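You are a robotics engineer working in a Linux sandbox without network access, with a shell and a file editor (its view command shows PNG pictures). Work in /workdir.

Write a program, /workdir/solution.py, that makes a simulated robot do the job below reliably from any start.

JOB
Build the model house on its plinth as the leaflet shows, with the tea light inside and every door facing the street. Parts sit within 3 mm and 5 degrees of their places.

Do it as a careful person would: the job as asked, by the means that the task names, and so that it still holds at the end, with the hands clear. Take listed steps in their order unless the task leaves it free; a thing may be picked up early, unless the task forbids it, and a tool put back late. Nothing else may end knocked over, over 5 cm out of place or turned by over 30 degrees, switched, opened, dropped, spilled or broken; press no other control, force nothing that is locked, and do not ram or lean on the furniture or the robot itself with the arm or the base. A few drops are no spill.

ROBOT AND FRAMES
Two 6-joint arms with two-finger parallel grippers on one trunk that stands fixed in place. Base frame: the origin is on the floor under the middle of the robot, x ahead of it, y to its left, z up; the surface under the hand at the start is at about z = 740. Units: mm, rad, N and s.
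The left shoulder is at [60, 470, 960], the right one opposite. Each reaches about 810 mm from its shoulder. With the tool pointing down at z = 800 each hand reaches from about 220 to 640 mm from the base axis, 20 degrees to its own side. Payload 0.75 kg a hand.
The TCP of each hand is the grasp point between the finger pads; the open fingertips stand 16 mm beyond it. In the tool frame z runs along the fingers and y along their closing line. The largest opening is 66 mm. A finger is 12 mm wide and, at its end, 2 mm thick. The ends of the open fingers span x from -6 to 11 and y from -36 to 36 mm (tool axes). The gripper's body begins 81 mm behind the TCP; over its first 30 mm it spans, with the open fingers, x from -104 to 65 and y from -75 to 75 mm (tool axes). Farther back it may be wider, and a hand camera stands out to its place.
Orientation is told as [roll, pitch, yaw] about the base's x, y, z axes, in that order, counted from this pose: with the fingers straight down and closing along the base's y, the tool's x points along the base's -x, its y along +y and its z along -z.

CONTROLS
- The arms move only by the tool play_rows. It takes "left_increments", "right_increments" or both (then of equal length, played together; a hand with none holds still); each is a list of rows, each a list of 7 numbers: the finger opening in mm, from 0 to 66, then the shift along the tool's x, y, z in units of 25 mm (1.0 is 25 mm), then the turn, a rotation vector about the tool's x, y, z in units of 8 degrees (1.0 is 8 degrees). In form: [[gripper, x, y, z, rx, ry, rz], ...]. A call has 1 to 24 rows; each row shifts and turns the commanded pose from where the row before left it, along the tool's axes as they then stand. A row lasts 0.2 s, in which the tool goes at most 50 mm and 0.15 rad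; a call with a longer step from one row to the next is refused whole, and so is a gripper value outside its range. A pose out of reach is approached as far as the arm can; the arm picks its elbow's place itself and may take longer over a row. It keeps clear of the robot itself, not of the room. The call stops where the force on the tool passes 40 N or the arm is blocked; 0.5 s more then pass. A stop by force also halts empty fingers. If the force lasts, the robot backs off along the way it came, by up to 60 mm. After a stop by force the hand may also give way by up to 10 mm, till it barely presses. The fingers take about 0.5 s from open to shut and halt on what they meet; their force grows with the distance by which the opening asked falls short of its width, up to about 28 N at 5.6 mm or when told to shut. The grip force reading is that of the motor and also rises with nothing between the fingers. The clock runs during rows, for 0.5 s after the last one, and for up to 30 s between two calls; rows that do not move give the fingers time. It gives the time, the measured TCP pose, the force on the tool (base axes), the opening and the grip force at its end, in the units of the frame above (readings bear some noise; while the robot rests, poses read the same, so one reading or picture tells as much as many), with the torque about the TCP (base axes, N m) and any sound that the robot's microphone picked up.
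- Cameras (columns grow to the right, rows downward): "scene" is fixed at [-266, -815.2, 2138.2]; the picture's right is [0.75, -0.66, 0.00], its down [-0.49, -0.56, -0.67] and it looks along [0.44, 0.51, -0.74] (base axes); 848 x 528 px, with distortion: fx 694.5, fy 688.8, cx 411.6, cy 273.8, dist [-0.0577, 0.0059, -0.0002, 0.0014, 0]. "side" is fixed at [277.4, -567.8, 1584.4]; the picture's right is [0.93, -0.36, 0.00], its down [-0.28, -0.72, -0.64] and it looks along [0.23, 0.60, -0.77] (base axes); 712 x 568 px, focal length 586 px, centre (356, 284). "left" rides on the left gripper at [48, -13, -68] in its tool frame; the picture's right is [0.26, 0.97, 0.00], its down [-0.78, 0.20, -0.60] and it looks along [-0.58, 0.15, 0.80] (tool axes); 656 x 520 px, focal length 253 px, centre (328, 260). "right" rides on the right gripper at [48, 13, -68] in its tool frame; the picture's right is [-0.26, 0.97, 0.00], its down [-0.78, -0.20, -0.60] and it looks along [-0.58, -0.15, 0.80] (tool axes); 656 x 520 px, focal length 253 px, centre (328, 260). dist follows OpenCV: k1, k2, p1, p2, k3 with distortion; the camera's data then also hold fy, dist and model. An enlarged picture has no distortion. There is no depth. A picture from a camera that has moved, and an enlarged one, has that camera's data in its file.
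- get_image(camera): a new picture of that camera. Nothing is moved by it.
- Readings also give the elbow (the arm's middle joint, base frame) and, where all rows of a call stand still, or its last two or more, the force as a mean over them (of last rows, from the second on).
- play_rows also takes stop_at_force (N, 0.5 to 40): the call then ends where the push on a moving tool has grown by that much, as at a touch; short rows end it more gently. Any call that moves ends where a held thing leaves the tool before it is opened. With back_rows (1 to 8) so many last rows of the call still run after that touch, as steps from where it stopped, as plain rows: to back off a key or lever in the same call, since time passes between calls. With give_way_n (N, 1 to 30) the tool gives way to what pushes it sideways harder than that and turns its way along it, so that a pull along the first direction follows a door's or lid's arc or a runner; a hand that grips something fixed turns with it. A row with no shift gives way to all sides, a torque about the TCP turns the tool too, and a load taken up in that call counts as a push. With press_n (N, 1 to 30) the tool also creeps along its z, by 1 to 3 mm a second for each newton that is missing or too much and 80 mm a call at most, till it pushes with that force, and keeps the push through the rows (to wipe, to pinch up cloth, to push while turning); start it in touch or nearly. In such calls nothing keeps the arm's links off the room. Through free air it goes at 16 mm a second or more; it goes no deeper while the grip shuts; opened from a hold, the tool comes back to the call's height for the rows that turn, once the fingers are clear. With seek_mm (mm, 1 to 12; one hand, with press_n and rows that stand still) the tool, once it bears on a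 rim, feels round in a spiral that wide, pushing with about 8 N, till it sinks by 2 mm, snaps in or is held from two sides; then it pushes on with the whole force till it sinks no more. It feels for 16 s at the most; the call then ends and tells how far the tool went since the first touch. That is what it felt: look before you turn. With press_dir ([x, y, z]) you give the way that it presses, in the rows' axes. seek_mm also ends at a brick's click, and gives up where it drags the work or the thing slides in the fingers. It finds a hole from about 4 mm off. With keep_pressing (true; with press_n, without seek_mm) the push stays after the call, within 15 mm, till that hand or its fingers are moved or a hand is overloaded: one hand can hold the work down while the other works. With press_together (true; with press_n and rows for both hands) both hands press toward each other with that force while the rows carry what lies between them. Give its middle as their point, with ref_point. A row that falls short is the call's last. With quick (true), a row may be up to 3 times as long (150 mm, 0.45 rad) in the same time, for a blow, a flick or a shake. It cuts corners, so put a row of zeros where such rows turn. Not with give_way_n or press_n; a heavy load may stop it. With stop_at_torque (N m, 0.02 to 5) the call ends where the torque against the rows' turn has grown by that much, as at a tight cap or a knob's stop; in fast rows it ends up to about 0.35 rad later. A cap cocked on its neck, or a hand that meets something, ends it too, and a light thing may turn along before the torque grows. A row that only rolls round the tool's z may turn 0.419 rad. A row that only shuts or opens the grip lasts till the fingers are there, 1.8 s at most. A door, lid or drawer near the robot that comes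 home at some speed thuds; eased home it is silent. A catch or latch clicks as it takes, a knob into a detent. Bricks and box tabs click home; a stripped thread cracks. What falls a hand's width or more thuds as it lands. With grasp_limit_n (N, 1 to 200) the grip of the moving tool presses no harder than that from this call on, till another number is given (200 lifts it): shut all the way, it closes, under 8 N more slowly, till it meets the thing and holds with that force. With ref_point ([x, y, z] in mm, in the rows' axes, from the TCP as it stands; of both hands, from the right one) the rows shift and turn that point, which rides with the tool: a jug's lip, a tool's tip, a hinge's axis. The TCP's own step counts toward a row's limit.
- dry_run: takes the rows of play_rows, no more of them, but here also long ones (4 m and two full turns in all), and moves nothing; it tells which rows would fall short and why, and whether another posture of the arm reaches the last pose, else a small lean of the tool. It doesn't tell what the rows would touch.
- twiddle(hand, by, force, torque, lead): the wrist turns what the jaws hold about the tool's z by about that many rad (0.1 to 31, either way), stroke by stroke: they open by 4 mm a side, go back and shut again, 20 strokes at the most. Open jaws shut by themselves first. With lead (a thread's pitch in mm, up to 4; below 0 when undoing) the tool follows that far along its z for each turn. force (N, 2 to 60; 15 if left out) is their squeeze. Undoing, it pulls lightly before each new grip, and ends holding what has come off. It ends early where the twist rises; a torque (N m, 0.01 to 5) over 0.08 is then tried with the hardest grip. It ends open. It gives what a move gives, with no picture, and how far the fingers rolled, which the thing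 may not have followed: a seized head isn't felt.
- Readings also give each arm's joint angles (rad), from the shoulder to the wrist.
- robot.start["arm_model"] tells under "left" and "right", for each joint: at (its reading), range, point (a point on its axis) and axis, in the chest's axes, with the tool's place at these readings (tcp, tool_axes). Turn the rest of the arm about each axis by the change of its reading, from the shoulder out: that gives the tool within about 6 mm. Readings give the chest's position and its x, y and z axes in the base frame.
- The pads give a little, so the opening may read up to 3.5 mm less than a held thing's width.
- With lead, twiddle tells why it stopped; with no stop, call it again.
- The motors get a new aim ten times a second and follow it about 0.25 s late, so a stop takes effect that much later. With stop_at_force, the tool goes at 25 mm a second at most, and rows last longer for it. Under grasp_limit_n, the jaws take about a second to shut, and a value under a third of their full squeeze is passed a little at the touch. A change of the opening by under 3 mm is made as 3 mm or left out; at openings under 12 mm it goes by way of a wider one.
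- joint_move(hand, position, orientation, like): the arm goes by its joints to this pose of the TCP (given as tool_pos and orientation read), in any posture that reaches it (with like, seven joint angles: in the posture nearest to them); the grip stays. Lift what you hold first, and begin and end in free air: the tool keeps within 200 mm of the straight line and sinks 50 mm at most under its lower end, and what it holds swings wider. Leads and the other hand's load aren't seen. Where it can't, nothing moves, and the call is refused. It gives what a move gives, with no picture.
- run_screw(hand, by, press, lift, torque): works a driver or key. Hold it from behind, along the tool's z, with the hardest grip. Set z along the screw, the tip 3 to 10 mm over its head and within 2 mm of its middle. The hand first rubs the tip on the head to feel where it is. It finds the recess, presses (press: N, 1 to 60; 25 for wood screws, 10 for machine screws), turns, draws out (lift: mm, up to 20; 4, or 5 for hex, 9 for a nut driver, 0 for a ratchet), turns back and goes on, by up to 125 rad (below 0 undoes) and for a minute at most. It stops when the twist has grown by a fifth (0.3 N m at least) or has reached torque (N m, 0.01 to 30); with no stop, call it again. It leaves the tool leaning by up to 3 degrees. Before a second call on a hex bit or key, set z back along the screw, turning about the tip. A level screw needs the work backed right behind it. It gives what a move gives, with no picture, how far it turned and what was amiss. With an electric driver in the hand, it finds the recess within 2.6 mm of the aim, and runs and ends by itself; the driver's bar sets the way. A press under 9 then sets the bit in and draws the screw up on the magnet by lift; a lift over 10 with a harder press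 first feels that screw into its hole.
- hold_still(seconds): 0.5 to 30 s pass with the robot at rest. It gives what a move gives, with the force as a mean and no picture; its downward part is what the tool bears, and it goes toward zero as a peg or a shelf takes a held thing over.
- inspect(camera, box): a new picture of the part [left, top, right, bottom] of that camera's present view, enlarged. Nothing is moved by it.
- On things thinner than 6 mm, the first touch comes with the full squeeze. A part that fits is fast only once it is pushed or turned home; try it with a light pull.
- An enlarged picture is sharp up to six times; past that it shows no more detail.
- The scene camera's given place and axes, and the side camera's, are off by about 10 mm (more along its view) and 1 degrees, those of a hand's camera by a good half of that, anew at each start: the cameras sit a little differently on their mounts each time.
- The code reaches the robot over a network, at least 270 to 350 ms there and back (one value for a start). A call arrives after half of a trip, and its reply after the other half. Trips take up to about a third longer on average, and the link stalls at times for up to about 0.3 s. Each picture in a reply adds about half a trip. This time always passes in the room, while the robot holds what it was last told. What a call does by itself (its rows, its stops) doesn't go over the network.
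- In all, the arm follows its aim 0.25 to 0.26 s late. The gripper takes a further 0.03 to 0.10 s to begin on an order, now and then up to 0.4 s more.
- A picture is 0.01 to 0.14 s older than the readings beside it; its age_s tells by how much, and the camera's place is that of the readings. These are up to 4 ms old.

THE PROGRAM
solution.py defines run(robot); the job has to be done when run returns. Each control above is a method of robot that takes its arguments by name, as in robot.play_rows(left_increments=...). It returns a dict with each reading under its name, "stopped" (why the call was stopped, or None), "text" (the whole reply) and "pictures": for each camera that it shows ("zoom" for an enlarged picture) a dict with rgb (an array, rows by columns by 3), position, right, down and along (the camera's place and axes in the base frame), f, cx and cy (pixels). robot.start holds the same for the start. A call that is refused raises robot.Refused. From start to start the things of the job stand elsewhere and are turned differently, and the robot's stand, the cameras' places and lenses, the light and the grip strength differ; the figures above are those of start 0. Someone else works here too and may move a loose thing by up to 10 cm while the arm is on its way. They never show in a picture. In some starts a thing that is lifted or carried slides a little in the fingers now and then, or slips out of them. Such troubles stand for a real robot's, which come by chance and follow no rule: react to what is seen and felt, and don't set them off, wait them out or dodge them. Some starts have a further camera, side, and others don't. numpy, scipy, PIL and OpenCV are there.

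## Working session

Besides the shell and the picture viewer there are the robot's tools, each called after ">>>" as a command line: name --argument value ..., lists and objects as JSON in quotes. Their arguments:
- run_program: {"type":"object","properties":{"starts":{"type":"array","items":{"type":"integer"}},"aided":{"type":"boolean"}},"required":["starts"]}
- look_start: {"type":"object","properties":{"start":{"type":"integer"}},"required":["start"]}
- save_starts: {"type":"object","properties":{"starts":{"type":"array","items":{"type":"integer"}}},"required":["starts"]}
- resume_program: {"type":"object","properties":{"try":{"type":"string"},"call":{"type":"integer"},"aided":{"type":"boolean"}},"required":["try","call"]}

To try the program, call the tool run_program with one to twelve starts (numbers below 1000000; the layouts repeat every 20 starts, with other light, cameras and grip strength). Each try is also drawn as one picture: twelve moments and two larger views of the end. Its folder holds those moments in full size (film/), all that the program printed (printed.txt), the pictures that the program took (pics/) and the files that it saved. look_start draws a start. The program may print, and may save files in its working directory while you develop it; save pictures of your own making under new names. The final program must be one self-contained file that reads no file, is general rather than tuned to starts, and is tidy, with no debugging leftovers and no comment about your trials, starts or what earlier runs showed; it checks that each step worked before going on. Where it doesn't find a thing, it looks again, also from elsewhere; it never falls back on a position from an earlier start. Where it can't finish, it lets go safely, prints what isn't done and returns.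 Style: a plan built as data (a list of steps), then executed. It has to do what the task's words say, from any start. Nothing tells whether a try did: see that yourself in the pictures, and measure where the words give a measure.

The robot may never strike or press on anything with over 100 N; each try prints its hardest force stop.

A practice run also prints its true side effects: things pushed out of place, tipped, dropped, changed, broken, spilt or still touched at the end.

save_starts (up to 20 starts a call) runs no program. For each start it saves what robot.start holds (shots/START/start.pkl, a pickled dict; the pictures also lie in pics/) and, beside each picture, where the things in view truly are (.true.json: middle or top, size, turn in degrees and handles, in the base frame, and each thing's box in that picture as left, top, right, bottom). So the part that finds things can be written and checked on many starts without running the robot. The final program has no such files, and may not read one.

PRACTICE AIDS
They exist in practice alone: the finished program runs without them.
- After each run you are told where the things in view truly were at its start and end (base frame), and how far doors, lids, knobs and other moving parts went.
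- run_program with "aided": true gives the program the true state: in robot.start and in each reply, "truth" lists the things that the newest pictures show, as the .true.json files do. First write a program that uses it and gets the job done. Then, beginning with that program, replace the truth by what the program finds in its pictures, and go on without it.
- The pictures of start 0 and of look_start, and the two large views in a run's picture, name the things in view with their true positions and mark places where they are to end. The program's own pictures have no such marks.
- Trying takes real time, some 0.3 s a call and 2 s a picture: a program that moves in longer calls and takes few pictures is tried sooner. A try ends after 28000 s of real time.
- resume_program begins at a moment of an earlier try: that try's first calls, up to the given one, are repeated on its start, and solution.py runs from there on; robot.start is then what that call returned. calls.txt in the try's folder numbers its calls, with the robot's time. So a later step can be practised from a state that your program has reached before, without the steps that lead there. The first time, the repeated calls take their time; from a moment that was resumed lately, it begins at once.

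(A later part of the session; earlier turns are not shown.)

```bash
cd /workdir; cat src/e_parts.py src/e_search.py
```

```text
# ----------------------------------------------------------------------------------------------
# The kit. A part's frame has x toward the back of the house, y to the left, and z up from its base.
# ----------------------------------------------------------------------------------------------

Pinch = namedtuple("Pinch", "point axis width cost")


def block(x0, x1, y0, y1, z0, z1, rounding=0.0):
    """A solid box whose upright edges may be rounded."""
    return [(x0 + x1) / 2, (y0 + y1) / 2, (z0 + z1) / 2, (x1 - x0) / 2, (y1 - y0) / 2, (z1 - z0) / 2, rounding]


def slab(depth, width, z0, z1, x=0.0, y=0.0):
    return block(x - depth / 2, x + depth / 2, y - width / 2, y + width / 2, z0, z1)


def rod(radius, z0, z1):
    return block(-radius, radius, -radius, radius, z0, z1, radius)


def rim(depth, width, wall, z0, z1):
    return ([slab(wall, width, z0, z1, x=side * (depth - wall) / 2) for side in (-1, 1)]
            + [slab(depth, wall, z0, z1, y=side * (width - wall) / 2) for side in (-1, 1)])


class Kind:
    """A sort of thing: its look, the room it takes, where it can be pinched and how it can lie.

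    turns is its symmetry about z; ups are its own directions that can point up when it is at rest.
    """

    def __init__(self, shape, solids, pinches=(), turns=1, ups=(Z,)):
        self.shape, self.solids = shape.finish(), np.array(solids, float)
        self.pinches, self.turns, self.ups = pinches, turns, ups
        self.low = (self.solids[:, :3] - self.solids[:, 3:6]).min(0)
        self.high = (self.solids[:, :3] + self.solids[:, 3:6]).max(0)
        self.vividness = EVIDENCE.max(1)[self.shape.spot_materials].mean()


def spigot(shape, depth, z0, z1, x=0.0):
    """A chamfered wooden tongue from z0 to z1, which may point up or down."""
    knee = z1 - 1.5 * np.sign(z1 - z0)
    rings = [ring + [x, 0, 0] for ring in (centred(depth, 42.2, z0), centred(depth, 42.2, knee),
                                           centred(depth - 2.9, 39.3, z1))]
    return shape.loft(rings, "wood", top="wood") if z1 > z0 else shape.loft(rings[::-1], "wood", bottom="wood")


def plinth_kind():
    shape = Shape(4.0).loft([centred(150, 130, -PLINTH_HEIGHT), centred(150, 130, 0)], "brown", outlined=False)
    shape.face(oblong(-75, -63, -65, 65, 0), "grey").face(oblong(-63, 75, -65, 65, 0), "paving")
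    for i in range(9):
        shape.stroke([-63, 13 * i - 52, 0], [75, 13 * i - 52, 0], "paving")
        shape.stroke([15 * i - 60, -65, 0], [15 * i - 60, 65, 0], "paving")
    shape.face(centred(8.3, 8.3, 0.06) + LAMP_HOLE, "dark")
    shape.loft([centred(36.2, 42.2, 0) + HOUSE_SITE, centred(36.2, 42.2, 4.8) + HOUSE_SITE], "wood", top="wood")
    shape.face(circle(15.6, 4.86, 24) + HOUSE_SITE, "paving")
    pads = HOUSE_SITE[0] - 27.1, HOUSE_SITE[0] + 27.1
    for x in pads:
        spigot(shape, 18, 0, 8, x)
    return Kind(shape, [slab(150, 130, -PLINTH_HEIGHT, 0), slab(72.2, 42.2, 0, 4.8, HOUSE_SITE[0]),
                        *(slab(18, 42.2, 0, 8, x) for x in pads)])


def surround_kind():
    """The bounds of the work area around the plinth: leaflet and shelf behind it, other things beside it."""
    shape = Shape(40.0).loft([oblong(190, 400, -600, 600, -PLINTH_HEIGHT), oblong(330, 400, -600, 600, 300)], "white")
    solids = [block(188 + 25 * i, 450, -600, 600, -PLINTH_HEIGHT, 30 + 60 * i) for i in range(7)]
    solids.append(block(170, 450, -600, 600, 400, 600))
    return Kind(shape, solids + [slab(400, 200, -PLINTH_HEIGHT, 75, 50, y) for y in (-545, 545)])


def room_kind(depth, width, z0, z1):
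    """Room to be kept out of."""
    return Kind(Shape(200.0).loft([centred(depth, width, z) for z in (z0, z1)], "dark"), [slab(depth, width, z0, z1)])


def board_kind():
    return Kind(Shape(8.0).loft([centred(210, 260, 0), centred(210, 260, BOARD_HEIGHT)], "wood", top="wood"),
                [slab(210, 260, 0, BOARD_HEIGHT)], turns=2)


def storey_kind(colour, prints):
    shape = Shape().loft([centred(80, 50, 0), centred(80, 50, 46), centred(73, 43, 46), centred(73, 43, 0),
                          centred(80, 50, 0)], colour)
    for y0, y1, z0, z1, material in prints:
        shape.print_on_end(-40.1, y0, y1, z0, z1, material)
    shape.print_on_end(40.1, -5.2, 5.2, 24.8, 35, "cream")
    pinches = [Pinch((x, 0, z), Y, 50, abs(x) / 12 + abs(z - 28) / 20) for x in (-24, -12, 0, 12, 24) for z in (14, 30)]
    pinches += [Pinch((x, y, z), X, 3.5, 7) for x in (-38.25, 38.25) for y in (-12, 0, 12) for z in (7, 39)]
    pinches += [Pinch((x, y, z), Y, 3.5, 6 + abs(x) / 12) for x in (-20, 0, 20) for y in (-23.25, 23.25)
                for z in (9, 37)]
    pinches += [Pinch((x, 0, 23), Z, 46, 4) for x in (-37, 37)]
    pinches += [Pinch((0, y, 23), Z, 46, 2) for y in (-22, 22)]
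    return Kind(shape, rim(80, 50, 3.5, 0, 46), pinches, ups=(Z, -Z, Y, -Y, X, -X))


def floor_kind():
    shape = Shape().loft([oblong(-66, 42, -27, 27, z) for z in (6, 11)], "white", top="white", bottom="white")
    spigot(spigot(shape, 72.2, 11, 19), 72.2, 6, 0)
    rails = (-65.8, -63.9, -26.8, 26.8), (-63.9, -41.5, -26.8, -24.9), (-63.9, -41.5, 24.9, 26.8)
    for rail in rails:
        shape.loft([oblong(*rail, 20.7), oblong(*rail, 22.5)], "dark", top="dark")
    pinches = [Pinch((x, 0, 10), Y, 54, abs(x + 6) / 12) for x in (-30, -18, -6, 6, 18, 30)]
    pinches += [Pinch((-64.85, y, 19), X, 2, 25) for y in (-12, 0, 12)]
    solids = [block(-66, 42, -27, 27, 6, 11), slab(72.2, 42.2, 0, 19), *(block(*rail, 11, 22.5) for rail in rails)]
    return Kind(shape, solids, pinches, ups=(Z, -Z))


def roof_kind():
    shape = Shape().loft([centred(84, 54, z) for z in (6, 11, 19)], ["white", "grey"], bottom="white")
    spigot(shape, 72.2, 6, 0)
    for x in -BAY, BAY:
        bay = [centred(37.5, 48, z) + [x, 0, 0] for z in (19, 11)]
        shape.loft([centred(42, 54, 19) + [np.sign(x) * 21, 0, 0], *bay], "grey", top="white")
    pinches = [Pinch((x, 0, 11.5), Y, 54, abs(x) / 12) for x in (-24, -12, 0, 12, 24)]
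    pinches += [Pinch((x, 0, 17.5), X, 3, 8) for x in (-40.5, 0, 40.5)]
    solids = [slab(72.2, 42.2, 0, 6), slab(84, 54, 6, 11), slab(3, 54, 11, 19), *rim(84, 54, 3, 11, 19)]
    return Kind(shape, solids, pinches, turns=2, ups=(Z, -Z, X, Y))


def hut_kind():
    shape = Shape().loft([centred(36.7, 46.8, z) for z in (1.5, 29.5)], "white", bottom="white")
    shape.loft([centred(38.7, 47.5, 29.5), centred(38.7, 47.5, 30.5), centred(2, 47.5, 42.7)], "red", "red", "red")
    shape.print_on_end(-18.45, -9.6, 9.6, 2.5, 26.5, "green").print_on_end(-18.55, -6.3, 6.3, 15.7, 23.6, "cream")
    pinches = [Pinch((x, 0, 21), Y, 47, abs(x) / 8) for x in (-8, 0, 8)]
    pinches += [Pinch((0, y, 21), X, 38, 2 + abs(y) / 8) for y in (-10, 0, 10)]
    solids = [slab(36.7, 46.8, 0, 30), slab(36.7, 46.8, 30, 34), slab(22, 46.8, 34, 39), slab(10, 46.8, 39, 43)]
    return Kind(shape, solids, pinches, ups=(Z, Y, -Y, X, -X))


def tank_kind():
    shape = Shape().loft([centred(36.7, 46.8, z) for z in (1.5, 14)], "blue", top="blue", bottom="blue")
    drum = shift(z=26.1) @ turn(0, np.pi / 2)
    shape.loft([apply(drum, circle(r, z)) for r, z in ((3, -23.7), (14, -20), (14, 20), (3, 23.7))],
               "steel", top="steel", bottom="steel")
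    shape.loft([circle(5, 39, 10), circle(5, 42.2, 10)], "blue", top="blue")
    pinches = [Pinch((x, 0, z), Y, 47, abs(x) / 8 + cost) for x in (-6, 0, 6) for z, cost in ((10, 0), (16, 1))]
    pinches += [Pinch((0, y, 8), X, 37, 2 + abs(y) / 8) for y in (-10, 0, 10)]
    solids = [slab(36.7, 46.8, 0, 14), slab(28, 46.8, 14, 36), slab(18, 44, 36, 42)]
    return Kind(shape, solids, pinches, turns=2, ups=(Z, Y, X))


def trough_kind():
    shape = Shape().loft([centred(21.3, 46, z) for z in (1.3, 21.7)], "clay", top="clay", bottom="clay")
    ring = np.sign(circle(1, 0, 16)) * np.abs(circle(1, 0, 16)) ** 0.6
    shape.loft([ring * [9.5 * size, 12.5 + 9.5 * size, 0] + [0, 0, z]
                for size, z in ((1, 21.7), (0.95, 26.3), (0.6, 31))], "leaf", top="leaf")
    pinches = [Pinch((x, 0, z), Y, 46, abs(x) / 8 + cost) for x in (-3, 0, 3) for z, cost in ((12, 0), (20, 0.5))]
    pinches += [Pinch((0, y, 14), X, 21.3, 1 + abs(y) / 8) for y in (-10, 0, 10)]
    return Kind(shape, [slab(21.3, 46, 0, 22), slab(19, 44, 22, 31)], pinches, turns=2, ups=(Z, X, Y, -Z))


def around(z, width, cost):
    """Pinches from all sides on something round."""
    return [Pinch((0, 0, z), turn(2, angle)[:3, 1], width, cost) for angle in np.arange(12) * 15 * DEG]


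def tea_light_kind():
    shape = Shape().loft([circle(15, 1.2, 24), circle(15, 19.8, 24)], "white", top="white", bottom="white")
    shape.loft([circle(r, z, 10) for r, z in ((2.5, 19.8), (4.4, 25.2), (0.8, 36))], "flame", top="flame")
    return Kind(shape, [rod(15, 0, 19.8), rod(4.4, 19.8, 36)], around(13.5, 30, 0), turns=24, ups=(Z, X))


def lamp_kind():
    profile = ((7.8, 14), (7.8, 18), (5.7, 20), (5.4, 44.5), (3.4, 47.5), (3.1, 99.5), (5, 99.5), (8.5, 113.5),
               (10.4, 113.5), (1, 121))
    shape = Shape().loft([circle(r, z, 12) for r, z in profile], ["dark"] * 6 + ["cream", "dark", "dark"], "dark")
    shape.loft([centred(7.4, 7.4, 0), centred(7.4, 7.4, 14)], "dark", bottom="dark")
    solids = [rod(4, 0, 14), rod(7.8, 14, 19), rod(5.5, 19, 46), rod(3.3, 46, 100), rod(10, 100, 121)]
    return Kind(shape, solids, around(36, 11, 0) + around(62, 6.6, 2), turns=4, ups=(Z, X))


def holder_kind():
    return Kind(Shape().loft([centred(27.5, 27.5, 0), centred(27.5, 27.5, HOLDER_HEIGHT)], "wood", top="wood"),
                [slab(27.5, 27.5, 0, HOLDER_HEIGHT)], turns=4)


TABLE_HEIGHT, PLINTH_HEIGHT, BOARD_HEIGHT, HOLDER_HEIGHT = 740.0, 26.0, 8.0, 15.5
HOUSE_SITE, LAMP_HOLE, BAY = np.array([22.2, 0, 0]), np.array([-50.0, -48, 0]), 20.25
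SHOP_FRONT = (-22.1, 22.1, 33.8, 42.5, "red"), (-20.2, 20.2, 20.7, 33.8, "grey"), (-20.2, 20.2, 0, 20.7, "cream")
FLAT_FRONT = ((-19.2, 19.2, 36.8, 39.9, "white"), (-17.6, -8.1, 0, 36.7, "green"), (-8.1, 8.1, 0, 36.7, "cream"),
              (8.1, 17.6, 0, 36.7, "green"))
KINDS = {"plinth": plinth_kind(), "surround": surround_kind(), "unexplored": room_kind(400, 1000, 0, 135),
         "stand": room_kind(290, 1300, -250, -120), "board": board_kind(), "holder": holder_kind(), "tea light": tea_light_kind(),
         "shop storey": storey_kind("yellow", SHOP_FRONT), "teal storey": storey_kind("teal", FLAT_FRONT),
         "pink storey": storey_kind("pink", FLAT_FRONT), "floor": floor_kind(), "trough": trough_kind(),
         "roof": roof_kind(), "hut": hut_kind(), "tank": tank_kind(), "lamp": lamp_kind()}


class Thing(Body):
    def __init__(self, name, pose):
        self.name, self.kind, self.failed_grasps = name, KINDS[name], []
        super().__init__(self.kind.shape, pose)

    @property
    def middle(self):
        return apply(self.pose, self.shape.middle)

    @property
    def corners(self):
        return apply(self.pose, self.shape.corners)

    @property
    def quality(self):
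        """How well it matches the pictures that it was found in, from about 0 to 1."""
        return 0.3 * self.colour + 0.7 * self.edges
# ----------------------------------------------------------------------------------------------
# Finding a thing in pictures: a search by colour, then a fit to the edges
# ----------------------------------------------------------------------------------------------

CONVINCING = 0.56
QUARTER_TURNS = [frame(np.zeros(3), axes) for axes in Rotation.create_group("O").as_matrix()]


def lying(kind, up):
    """The pose that rests a thing at height zero, its middle over the origin, with this direction of it up."""
    axis = np.cross(up, Z) if abs(up[2]) < 0.99 else X
    tipped = nudged(np.eye(4), [0, 0, 0, *unit(axis) * np.arccos(up[2])]) @ shift(*-kind.shape.middle)
    return shift(z=-apply(tipped, kind.shape.corners)[:, 2].min()) @ tipped


def twins(kind):
    """The turns after which a thing is the same as before."""
    return [turn(2, 2 * np.pi * i / kind.turns) for i in range(kind.turns)]


def nearest_twin(kind, pose, other):
    """Of the poses that are the same for this kind, the one nearest to the other. A round thing takes any turn."""
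    if kind.turns > 12:
        return pose @ turn(2, heading(inv(pose) @ other))
    return min((pose @ twin for twin in twins(kind)), key=lambda twin: apart(twin, other)[1])


def displacement(kind, pose, other):
    """How far the farthest corner has to go from one pose to the other, symmetry allowed for."""
    moved = apply(nearest_twin(kind, pose, other), kind.shape.corners) - apply(other, kind.shape.corners)
    return np.linalg.norm(moved, axis=1).max()


def jostled(poses, middle, doubt, count):
    """For each pose, itself and random poses around it, turned about the thing's middle."""
    steps = RANDOM.normal(size=(len(poses), count, 6)) * doubt * RANDOM.uniform(0.2, 1.3, (len(poses), count, 1))
    steps[:, 0] = 0
    moved = np.repeat(poses[:, None], count, 1)
    turns = Rotation.from_rotvec(steps[..., 3:].reshape(-1, 3)).as_matrix().reshape(len(poses), count, 3, 3)
    moved[..., :3, :3] = turns @ moved[..., :3, :3]
    moved[..., :3, 3] += steps[..., :3] + (poses[:, None, :3, :3] - moved[..., :3, :3]) @ middle
    return moved


class Search:
    """Looks for one kind of thing in some views. Known things may hide it; what the claimed ones cover is not it."""

    def __init__(self, name, views, known=(), claimed=()):
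        self.name, self.kind, self.shape = name, KINDS[name], KINDS[name].shape
        self.views, self.known = views, known
        self.codes = [view.codes_beside(claimed) for view in views]

    def colour(self, poses, count):
        """For each pose, the evidence summed over the area that shows, and that area (mm2 at 300 mm)."""
        shape, sums = self.shape, np.zeros((2, len(poses)))
        spots, normals = shape.spots[:count].T.astype(np.float32), shape.spot_normals[:count].T.astype(np.float32)
        for view, codes in zip(self.views, self.codes):
            for first in range(0, len(poses), 2000):
                local = (inv(view.pose) @ poses[first:first + 2000]).astype(np.float32)
                eyes = unit(-np.einsum("nji,nj->ni", local[:, :3, :3], local[:, :3, 3]) - shape.middle)
                x, y, z = np.moveaxis(local[:, :3, :3] @ spots + local[:, :3, 3:], 1, 0)
                scale = np.float32(view.f) / np.maximum(z, 1)
                columns = np.clip(x * scale + float(view.centre[0] + 0.5), 0, view.size[0] - 1).astype(int)
                rows = np.clip(y * scale + float(view.centre[1] + 0.5), 0, view.size[1] - 1).astype(int)
                seen = codes[rows, columns]
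                areas = np.maximum(eyes.astype(np.float32) @ normals, 0) * (seen != UNSEEN) * (scale * 300 / view.f) ** 2
                areas *= shape.exposure[(eyes @ DIRECTIONS.T).argmax(1), :count]
                evidence = EVIDENCE[shape.spot_materials[:count], seen]
                sums[:, first:first + 2000] += (areas * evidence).sum(1), areas.sum(1)
        return sums * shape.area / count

    def share_alike(self, places, offsets, codes):
        """For each place, the share of the points around it that show one of the thing's own colours."""
        own = set(self.shape.spot_materials)
        alike = EVIDENCE[list(own - {MATERIALS.index("wood")} or own)].max(0) > 0.8
        pixels = [np.clip(view.project(places[:, None] + offsets)[0] + 0.5, 0, view.size - 1).astype(int)
                  for view in self.views]
        return np.mean([alike[seen[at[..., 1], at[..., 0]]] for seen, at in zip(codes, pixels)], (0, 2))

    def distinct(self, poses, scores, count, spacing, crowd=6):
        """The best poses that differ by the spacing, with no more than a crowd in any one place."""
        poses, chosen = poses[np.argsort(-scores)], []
        middles, corners = poses[:, :3] @ [*self.shape.middle, 1], self.shape.corners[::len(self.shape.corners) // 16 + 1]
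        placed = corners @ poses[:, :3, :3].transpose(0, 2, 1) + poses[:, None, :3, 3]
        free, neighbours = np.ones(len(poses), bool), np.zeros(len(poses))
        while free.any() and len(chosen) < count:
            index = free.argmax()
            chosen.append(poses[index])
            neighbours += np.linalg.norm(middles - middles[index], axis=1) < self.shape.radius
            free &= neighbours < crowd
            for twin in twins(self.kind):
                near = np.flatnonzero(free & (np.abs(middles - middles[index]).max(1) < spacing))
                free[near] = np.abs(placed[near] - apply(poses[index] @ twin, corners)).max((1, 2)) > spacing
        return np.array(chosen)

    def at_rest(self, low, high, level):
        """The likeliest poses in which the thing rests within the box from low to high, at level(places)."""
        pitch = np.clip(np.sort(self.shape.high - self.shape.low)[1] / 7, 4, 14)
        places = np.array([[x, y, 0] for x in np.arange(low[0], high[0], pitch)
                           for y in np.arange(low[1], high[1], pitch)])
        places[:, 2] = level(places)
        radius = self.shape.radius
        inner = np.concatenate([circle(size * radius, 15, 12) for size in (0.1, 0.25, 0.4, 0.55)])
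        within = self.share_alike(places, inner, self.codes)
        places = places[within > 0.2 * np.sort(within)[-20:][0]]
        alone = (1 - self.share_alike(places, circle(1.25 * radius, 15), [view.codes for view in self.views])) ** 2
        stances = [turn(2, yaw * DEG) @ lying(self.kind, up) for up in self.kind.ups
                   for yaw in range(0, 360 // self.kind.turns if abs(up[2]) > 0.5 else 360, 20)]
        poses, alone = np.tile(stances, (len(places), 1, 1)), np.repeat(alone, len(stances))
        poses[:, :3, 3] += np.repeat(places, len(stances), 0)
        kept = np.argsort(-alone * self.colour(poses, 64)[0])[:4000]
        return self.distinct(poses[kept], alone[kept] * self.colour(poses[kept], 300)[0], 20, 0.4 * radius, 5)

    def lowest(self, poses):
        return (poses[..., 2, :3] @ self.shape.corners.T).min(-1) + poses[..., 2, 3]

    def climb(self, poses, doubt, leeway, rounds):
        """Improves each pose by trial, while its lowest corner rises or sinks by the leeway at most."""
        start = self.lowest(poses)[:, None]
        for share in np.geomspace(1, 0.15, rounds):
            tried = jostled(poses, self.shape.middle, doubt * share, 36)
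            rise = self.lowest(tried) - start
            tried[..., 2, 3] += np.clip(rise, -leeway, leeway) - rise
            scores = self.colour(tried.reshape(-1, 4, 4), 450)[0].reshape(len(poses), -1)
            poses, scores = tried[np.arange(len(poses)), scores.argmax(1)], scores.max(1)
        return poses, scores

    def fitted(self, pose, doubt=spread(4, 6), reach=2.5):
        """The thing, fitted to the edges from this pose on and rated. Standing upright is a little likelier."""
        thing = Thing(self.name, pose).believe(doubt)
        outlines = fit(self.views, [thing], self.known, reach, finest=0.25)
        evidence, shown = self.colour(thing.pose[None], len(self.shape.spots))[:, 0]
        support = np.concatenate([[0], *(outline.support for outline in outlines)])
        thing.colour, thing.edges = evidence / max(shown, 1) / self.kind.vividness, support.mean()
        thing.merit = evidence + 6 * self.shape.spacing * (support - 0.45).sum() + 0.07 * shown * thing.pose[2, 2]
        return thing.believe(None)

    def best(self, poses, doubt, leeway):
        """The best thing that comes of these rough poses, if any is at all like it."""
        if not len(poses):
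            return None
        poses = self.distinct(*self.climb(poses, doubt, leeway, 14), 7, 5, 2)
        evidence, shown = self.colour(poses, 900)
        things = [self.fitted(pose) for pose in poses[evidence > 0.35 * self.kind.vividness * shown]]
        thing = max(things, key=lambda thing: thing.merit * thing.edges, default=None)
        return self.right_way_round(thing) if thing and thing.quality > 0.45 else None

    def near(self, pose, doubt):
        """The thing at about this pose, else within the doubt of it, else None."""
        thing = self.fitted(pose, reach=3.5)
        if thing.quality < CONVINCING + 0.1:
            poses = jostled(pose[None], self.shape.middle, doubt, 1500)[0]
            poses = self.distinct(poses, self.colour(poses, 300)[0], 8, 4, 8)
            poses = self.distinct(*self.climb(poses, doubt / 3, 20, 12), 4, 2, 4)
            thing = max([thing, *map(self.fitted, poses)], key=lambda thing: thing.merit)
        return thing if thing.quality > CONVINCING else None

    def right_way_round(self, thing, loyalty=1.0):
        """The thing, or a better one among the poses that take up about the same room."""
        middle, size = shift(*self.shape.middle), self.shape.high - self.shape.low
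        poses = [thing.pose @ middle @ quarter @ inv(middle) for quarter in QUARTER_TURNS
                 if np.abs(np.abs(quarter[:3, :3]) @ size / size - 1).max() < 0.3]
        poses = self.distinct(*self.climb(np.array(poses), spread(2.5, 4), 5, 7), 7, 4, 7)
        rival = max(map(self.fitted, poses), key=lambda thing: thing.merit)
        return rival if rival.merit > loyalty * thing.merit else thing
```

```bash
cd /workdir; cat src/h_site.py src/i_plan.py src/f_room.py
```

```text
# ----------------------------------------------------------------------------------------------
# What is where on the table
# ----------------------------------------------------------------------------------------------

AHEAD = np.array([550.0, 0.0, TABLE_HEIGHT])
PLINTH_SIGHTS = (40, 60, 380, 170), (110, 55, 280, -150), (90, 40, 280, 0), (-10, 40, 280, 0), (-10, 40, 330, -150)
SURVEY_SIGHTS = (-30, 55, 400, 180), (10, 75, 400, -160), (50, 55, 400, 180)
Area = namedtuple("Area", "views low high")


class Site:
    def __init__(self, arms):
        self.arms, self.plinth = arms, None
        self.fixtures, self.parts = [], []
        self.unexplored = [Thing("unexplored", shift(*AHEAD))]

    @property
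    def things(self):
        return self.fixtures + self.parts

    def obstacles(self, but=None):
        left, right = (self.arms[hand].link.true_shoulder[:3, 3] for hand in ("left", "right"))
        stand = Thing("stand", shift(*(left + right) / 2) @ turn(2, np.arctan2(right[0] - left[0], left[1] - right[1])))
        return [thing for thing in (*self.things, *self.unexplored, stand) if thing is not but]

    def search(self, part, *views):
        return Search(part.name, views, [thing for thing in self.things if thing is not part])

    def level(self, places):
        """The height of the table, or of the board or plinth on it, at these places."""
        levels = np.full(len(places), TABLE_HEIGHT + (BOARD_HEIGHT / 2 if self.unexplored else 0))
        for thing in self.fixtures:
            if thing.name in ("board", "plinth"):
                middle, half = thing.kind.solids[0, :3], thing.kind.solids[0, 3:6]
                over = (np.abs(apply(inv(thing.pose), places) - middle)[:, :2] < half[:2]).all(1)
                levels[over] = thing.pose[2, 3] + middle[2] + half[2]
        return levels

    def look(self, arm, target, sight, points=None, margin=0.0):
        arm.travel(arm.viewpoint(target, sight, self.obstacles()), self.obstacles())
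        return arm.snap(points, margin)

    def calibrate(self, arm):
        """Looks at the plinth from several sides, to find it and to learn the arm's faults."""
        pavings = []
        for sight in PLINTH_SIGHTS * 2:
            target = self.plinth.middle if self.plinth else AHEAD
            known = self.plinth and arm.link.sightings
            view = self.look(arm, target, sight, self.plinth.corners if known else None, 45)
            search = Search("plinth", [view])
            reach = 90 if self.plinth else 140
            rough = search.at_rest(target - reach, target + reach, lambda places: TABLE_HEIGHT)
            seen = search.best(rough, spread(12, 4), 40)
            if not seen or seen.quality < CONVINCING + 0.1:
                continue
            if not self.plinth:
                level = shift(*seen.pose[:2, 3], TABLE_HEIGHT + PLINTH_HEIGHT) @ turn(2, heading(seen.pose))
                self.plinth = Thing("plinth", level)
                self.fixtures += [self.plinth, Thing("surround", level)]
            view.pose = self.plinth.pose @ inv(seen.pose) @ view.pose
            fit([view.believe(spread(10, 3))], [self.plinth], reach=0.6)
            arm.link.learn(view.joints, view.pose, view.covariance)
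            pavings.append(self.paving_in(view))
            arm.paving = np.median(pavings, 0)
            if len(pavings) == len(PLINTH_SIGHTS):
                return
        if len(pavings) < 3:
            raise Mishap(f"the {arm.hand} camera does not make out the plinth")

    def paving_in(self, view):
        shape = self.plinth.shape
        spots = apply(self.plinth.pose, shape.spots[shape.spot_materials == MATERIALS.index("paving")])
        pixels = view.project(spots[view.sees(spots, [self.plinth])])[0]
        return np.median(tints(lookup(view.rgb, pixels[None])[0]), 0)

    def survey(self, arm, middle, half):
        """Pictures of a square of the table from three sides."""
        low, high = middle - [half, half, 0], middle + [half, half, 0]
        corners = np.concatenate([oblong(low[0], high[0], low[1], high[1], middle[2] + z) for z in (0, 60)])
        return Area([self.look(arm, middle + 10 * Z, sight, corners, 20) for sight in SURVEY_SIGHTS], low, high)

    def offer(self, name, area):
        search = Search(name, area.views, self.things, [thing for thing in self.things if thing.name != "board"])
        rough = search.at_rest(area.low, area.high, self.level)
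        return search.best(rough, spread(5, 10 if search.kind.pinches else (0.1, 0.1, 6)), 6)

    def census(self, names, areas):
        """Finds the named things in the areas, the plainest first. Gives the names of those not found."""
        missing, offers = list(names), {}
        while missing:
            for key in itertools.product(dict.fromkeys(missing), range(len(areas))):
                if key not in offers:
                    offers[key] = self.offer(key[0], areas[key[1]])
            key = max(offers, key=lambda key: offers[key].quality if offers[key] else 0)
            found = offers[key]
            if not found or found.quality < CONVINCING:
                break
            (self.parts if found.kind.pinches else self.fixtures).append(found)
            missing.remove(found.name)
            offers = {key: offer for key, offer in offers.items() if key[0] in missing and not (
                offer and np.linalg.norm(offer.middle - found.middle) < offer.shape.radius + found.shape.radius)}
        return missing

    def note_holder(self, lamp, views):
        """Adds the block that the lamp stands in. Its square shows how the lamp's hidden peg is turned."""
        search, foot = Search("holder", views, self.things), shift(*lamp.pose[:3, 3] - 2 * Z)
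        holder = max((search.fitted(foot @ turn(2, yaw * DEG), spread(0.7, (0.3, 0.3, 8)), 1.5)
                      for yaw in range(0, 90, 10)), key=lambda thing: thing.edges)
        lamp.pose = shift(*lamp.pose[:3, 3]) @ turn(2, heading(holder.pose))
        self.fixtures.append(holder)
# ----------------------------------------------------------------------------------------------
# Planning how a part gets to its place: with which arm and grasp, and by way of which resting places
# ----------------------------------------------------------------------------------------------

STANDOFF, LEAST_ROOM, ROOM_ENOUGH, REGRASP_COST = 65.0, 1.2, 6.0, 8.0
SKEWS = np.array([0, -8, 8, -16, 16, -24, 24]) * DEG
STAGES = (-205, 15), (-190, -105), (-200, 125), (-220, -205), (-220, 230), (-220, -305), (-220, 330)
Grasp = namedtuple("Grasp", "tool width cost")
Transfer = namedtuple("Transfer", "arm grasp skew pose final cost")


def backed(tool, distance=STANDOFF):
    """The tool drawn back from a grasp: against its fingers and upward, never sideways."""
    way = 0.6 * Z - tool[:3, 2]
    return shift(*distance * unit(way - tool[:3, 1] * (way @ tool[:3, 1]))) @ tool


def skewed(tools, skew):
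    """The tool poses turned about the upright through their pads. Closing then turns the part into line."""
    turned, pads = turn(2, skew) @ tools, tools[..., :3, :] @ [*PAD, 1]
    turned[..., :3, 3] += pads - turned[..., :3, :] @ [*PAD, 1]
    return turned


@cache
def grasps_of(name):
    """The tool poses, in the part's frame, in which nothing but the pads would touch it."""
    part, grasps = Thing(name, np.eye(4)), []
    for pinch in part.kind.pinches:
        cloud = gripper_cloud(pinch.width + 4, EITHER_CAMERA)
        for closing, angle in itertools.product((pinch.axis, -pinch.axis), range(0, 360, 10)):
            fingers = Z if abs(closing[2]) < 0.9 else X
            pads = frame(pinch.point, np.column_stack([np.cross(closing, fingers), closing, fingers]))
            tool = pads @ turn(1, angle * DEG) @ shift(*-PAD)
            if clearance(cloud, [tool], [part], table=False) > 1:
                grasps.append(Grasp(tool, pinch.width, pinch.cost))
    return grasps


def best_opening(arm, tool, width, part, others):
    """The room that the fingers have on their way to or from a grasp, and the opening that gives the most."""
    way = [tool, backed(tool, 12), backed(tool, 35), backed(tool)]
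    shut = clearance(arm.bare_cloud(width), [tool], others, ROOM_ENOUGH)
    options = []
    for opening in np.minimum(width + np.array([24, 16, 11, 7]), WIDEST) if shut >= LEAST_ROOM else ():
        room = clearance(arm.bare_cloud(opening), way, [part, *others], ROOM_ENOUGH)
        options.append((min(room, shut), round(room), -opening))
    room, _, opening = max(options, default=(shut, 0, -min(width + 7, WIDEST)))
    return room, -opening


def posture_costs(arm, tools):
    """How awkward the tool poses are for the arm; infinite where it cannot take them."""
    joints = arm.link.joints_for(tools)
    shoulder, elbow, forearm, wrist = (joints[..., joint] for joint in (1, 2, 3, 4))
    costs = (30 * np.maximum(shoulder - 1.1, 0) + 12 * np.maximum(1.1 - elbow, 0) + 12 * np.maximum(0.55 - wrist, 0)
             + 0.5 * forearm ** 2 + 2 * (1 + tools[..., 2, 2]) + 0.05 * joints[..., 5] ** 2)
    palm = np.concatenate([PALM_POINTS[::9], FINGER[-1]])
    lowest = (tools[..., 2, :3] @ palm.T).min(-1) + tools[..., 2, 3]
    return np.where(workable(joints, 0.015) & (lowest > TABLE_HEIGHT), costs, np.inf)


def resting_places(site, part, stages=STAGES):
    """Poses on the free table in front of the plinth in which the part would stay put."""
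    others, poses = site.obstacles(but=part), []
    spots = [shift(x, y, -PLINTH_HEIGHT) for x, y in stages]
    disc = np.concatenate([circle(share * part.shape.radius, 4) for share in (0.1, 0.4, 0.7, 1)])
    spots = [spot for spot in site.plinth.pose @ spots
             if clearance((disc, np.zeros(len(disc))), [spot], others, table=False) > 15]
    for up in part.kind.ups:
        stance = lying(part.kind, up)
        size = np.ptp(apply(stance, part.shape.corners), axis=0)
        if size[2] < 3 * size[:2].min():
            poses += [spot @ turn(2, yaw * DEG) @ stance for spot in spots[:3] for yaw in range(0, 360, 20)]
    return poses


def plan_transfer(site, part, goals, ignored=()):
    """The first move of the cheapest way to bring the part to one of the goals, or None.

    Reach is worked out for every pose and grasp; room is checked only along the way that seems best.
    """
    grasps, arms = grasps_of(part.name), list(site.arms.values())
    others = [thing for thing in site.obstacles(but=part) if thing not in ignored]
    poses = np.array([*[part.pose] * len(SKEWS), *goals, *resting_places(site, part)])
    rows = np.arange(len(poses))
    is_start, is_goal = rows < len(SKEWS), (rows >= len(SKEWS)) & (rows < len(SKEWS) + len(goals))
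    tools = poses[:, None] @ np.array([grasp.tool for grasp in grasps])
    tools[is_start] = [skewed(tools[0], skew) for skew in SKEWS]
    costs = np.hstack([posture_costs(arm, tools) + [grasp.cost / 2 for grasp in grasps] for arm in arms])
    costs[is_start] += 25 * np.abs(SKEWS[:, None])
    costs[~is_start] += 2 * (1 - poses[~is_start, 2, 2, None])
    for tool in part.failed_grasps:
        costs += 2 * np.tile([np.linalg.norm(grasp.tool[:3, :3] - tool[:3, :3]) < 0.5 for grasp in grasps], len(arms))
    checked = set()
    while True:
        way, total = cheapest_way(costs, is_start, is_goal)
        fresh = {(row, column) for start, column, end in way for row in (start, end)} - checked
        if not fresh:
            break
        for row, column in fresh:
            arm, index = arms[column // len(grasps)], column % len(grasps)
            tool, room = tools[row, index], 0
            if workable(arm.link.joints_for(np.array([backed(tool), shift(z=40) @ tool]))).all():
                room = best_opening(arm, tool, grasps[index].width, Thing(part.name, poses[row]), others)[0]
            costs[row, column] += 8 / room - 8 / ROOM_ENOUGH if room >= LEAST_ROOM else np.inf
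        checked |= fresh
    if not way:
        return None
    start, column, end = way[0]
    return Transfer(arms[column // len(grasps)], grasps[column % len(grasps)], SKEWS[start], poses[end],
                    is_goal[end], total)


def cheapest_way(costs, is_start, is_goal):
    """Up to three moves (row from, column, row to) from a start row to a goal row, and their cost."""
    usable = np.flatnonzero(np.isfinite(costs).any(0))
    costs, levels = costs[:, usable], [np.where(is_goal, 0, np.inf)]
    for _ in range(3):
        onward = (costs + levels[-1][:, None])[~is_start].min(0) + REGRASP_COST
        levels.append(np.where(is_goal, 0, (costs + onward).min(1, initial=np.inf)))
    row, way = levels[-1][is_start].argmin(), []
    total = levels[-1][row]
    while np.isfinite(total) and not is_goal[row]:
        onward = costs + np.where(is_start, np.inf, levels[2 - len(way)])[:, None]
        column = (costs[row] + onward.min(0)).argmin()
        way.append((row, usable[column], onward[:, column].argmin()))
        row = way[-1][2]
    return way, total
# ----------------------------------------------------------------------------------------------
# The gripper's outline, and the room around it
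# ----------------------------------------------------------------------------------------------

WIDEST = 66.0
EITHER_CAMERA = (48, 13, -68), (48, -13, -68)
PAD = np.array([3.3, 0.0, 13.0])
FINGER = (oblong(-19, 21, 7, 25, -72), oblong(-25.5, 27.5, 5.5, 24, -44), oblong(-16.5, 19, 4, 19.5, -23.3),
          oblong(-1.6, 8.2, 0, 1.7, 16.7))


def finger_shape(rings, margin=0.0):
    grown = [ring + margin * np.array([[-1, -1, 0], [1, -1, 0], [1, 1, 0], [-1, 1, 0]]) for ring in rings]
    grown[-1] = grown[-1] + margin * Z
    return Shape(2.0).loft(grown, "dark", top="dark").finish()


def finger_seats(opening):
    """Where the two fingers sit in the tool's frame; the second is mirrored."""
    return shift(y=opening / 2), shift(y=-opening / 2) @ np.diag([1.0, -1, 1, 1])


def skin(rings, spacing):
    """Points all over a row of rings."""
    def between(a, b):
        return np.linspace(a, b, int(np.linalg.norm(b - a, axis=-1).max() / spacing) + 2)
    layers = np.concatenate([between(low, high) for low, high in zip(rings, rings[1:])])
    return np.concatenate([between(ring[i - 1], ring[i])[1:] for ring in layers for i in range(len(ring))])


FINGER_SCREEN = finger_shape(FINGER, 1.2)
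FINGER_POINTS = np.concatenate([skin(FINGER[:3], 12), skin(FINGER[2:], 3.5)])
PALM_POINTS = np.concatenate([
    skin([oblong(-18, 24, -75, 75, z) for z in (-96, -71)], 14),
    skin([oblong(-38, 12, -20, 20, z) for z in (-130, -84)], 16),
    skin([oblong(-82, -50, -29, 29, -136), oblong(-106, -52, -29, 29, -115), oblong(-104, -96, -29, 29, -94)], 14),
    skin([circle(40, -235, 10), circle(40, -132, 10)], 22)])
CAMERA_POINTS = skin([oblong(-7, 7, -10, 10, -23), oblong(-11, 11, -11, 11, -12), oblong(-5, 5, -9, 9, -1)], 10)


def gripper_cloud(opening, cameras):
    """Points on the gripper in the tool's frame, and the extra room that each asks for."""
    points = np.concatenate([*(apply(seat, FINGER_POINTS) for seat in finger_seats(opening)), PALM_POINTS,
                             *(CAMERA_POINTS + camera + [7.5, 0, 2] for camera in cameras)])
    return points, np.interp(points[:, 2], [-140, -70, -20], [9, 5, 0])


def distance_to(solids, points):
    beyond = np.abs(points[:, None] - solids[:, :3]) - solids[:, 3:6]
    flat = beyond[..., :2] + solids[:, 6:]
    side = np.hypot(*np.maximum(flat, 0).transpose(2, 0, 1)) + np.minimum(flat.max(-1), 0) - solids[:, 6]
    height = beyond[..., 2]
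    return (np.hypot(np.maximum(side, 0), np.maximum(height, 0)) + np.minimum(np.maximum(side, height), 0)).min(1)


def clearance(cloud, tools, things, enough=25.0, table=True):
    """The least room between the cloud, at any of the tool poses, and the table or the things."""
    points = np.concatenate([apply(tool, cloud[0]) for tool in tools])
    extra = np.tile(cloud[1], len(tools))
    room = min(enough, (points[:, 2] - extra).min() - TABLE_HEIGHT) if table else enough
    for thing in things:
        local = apply(inv(thing.pose), points)
        near = np.maximum(thing.kind.low - local, local - thing.kind.high).max(1) - extra < room
        if near.any():
            room = min(room, (distance_to(thing.kind.solids, local[near]) - extra[near]).min())
    return room
```

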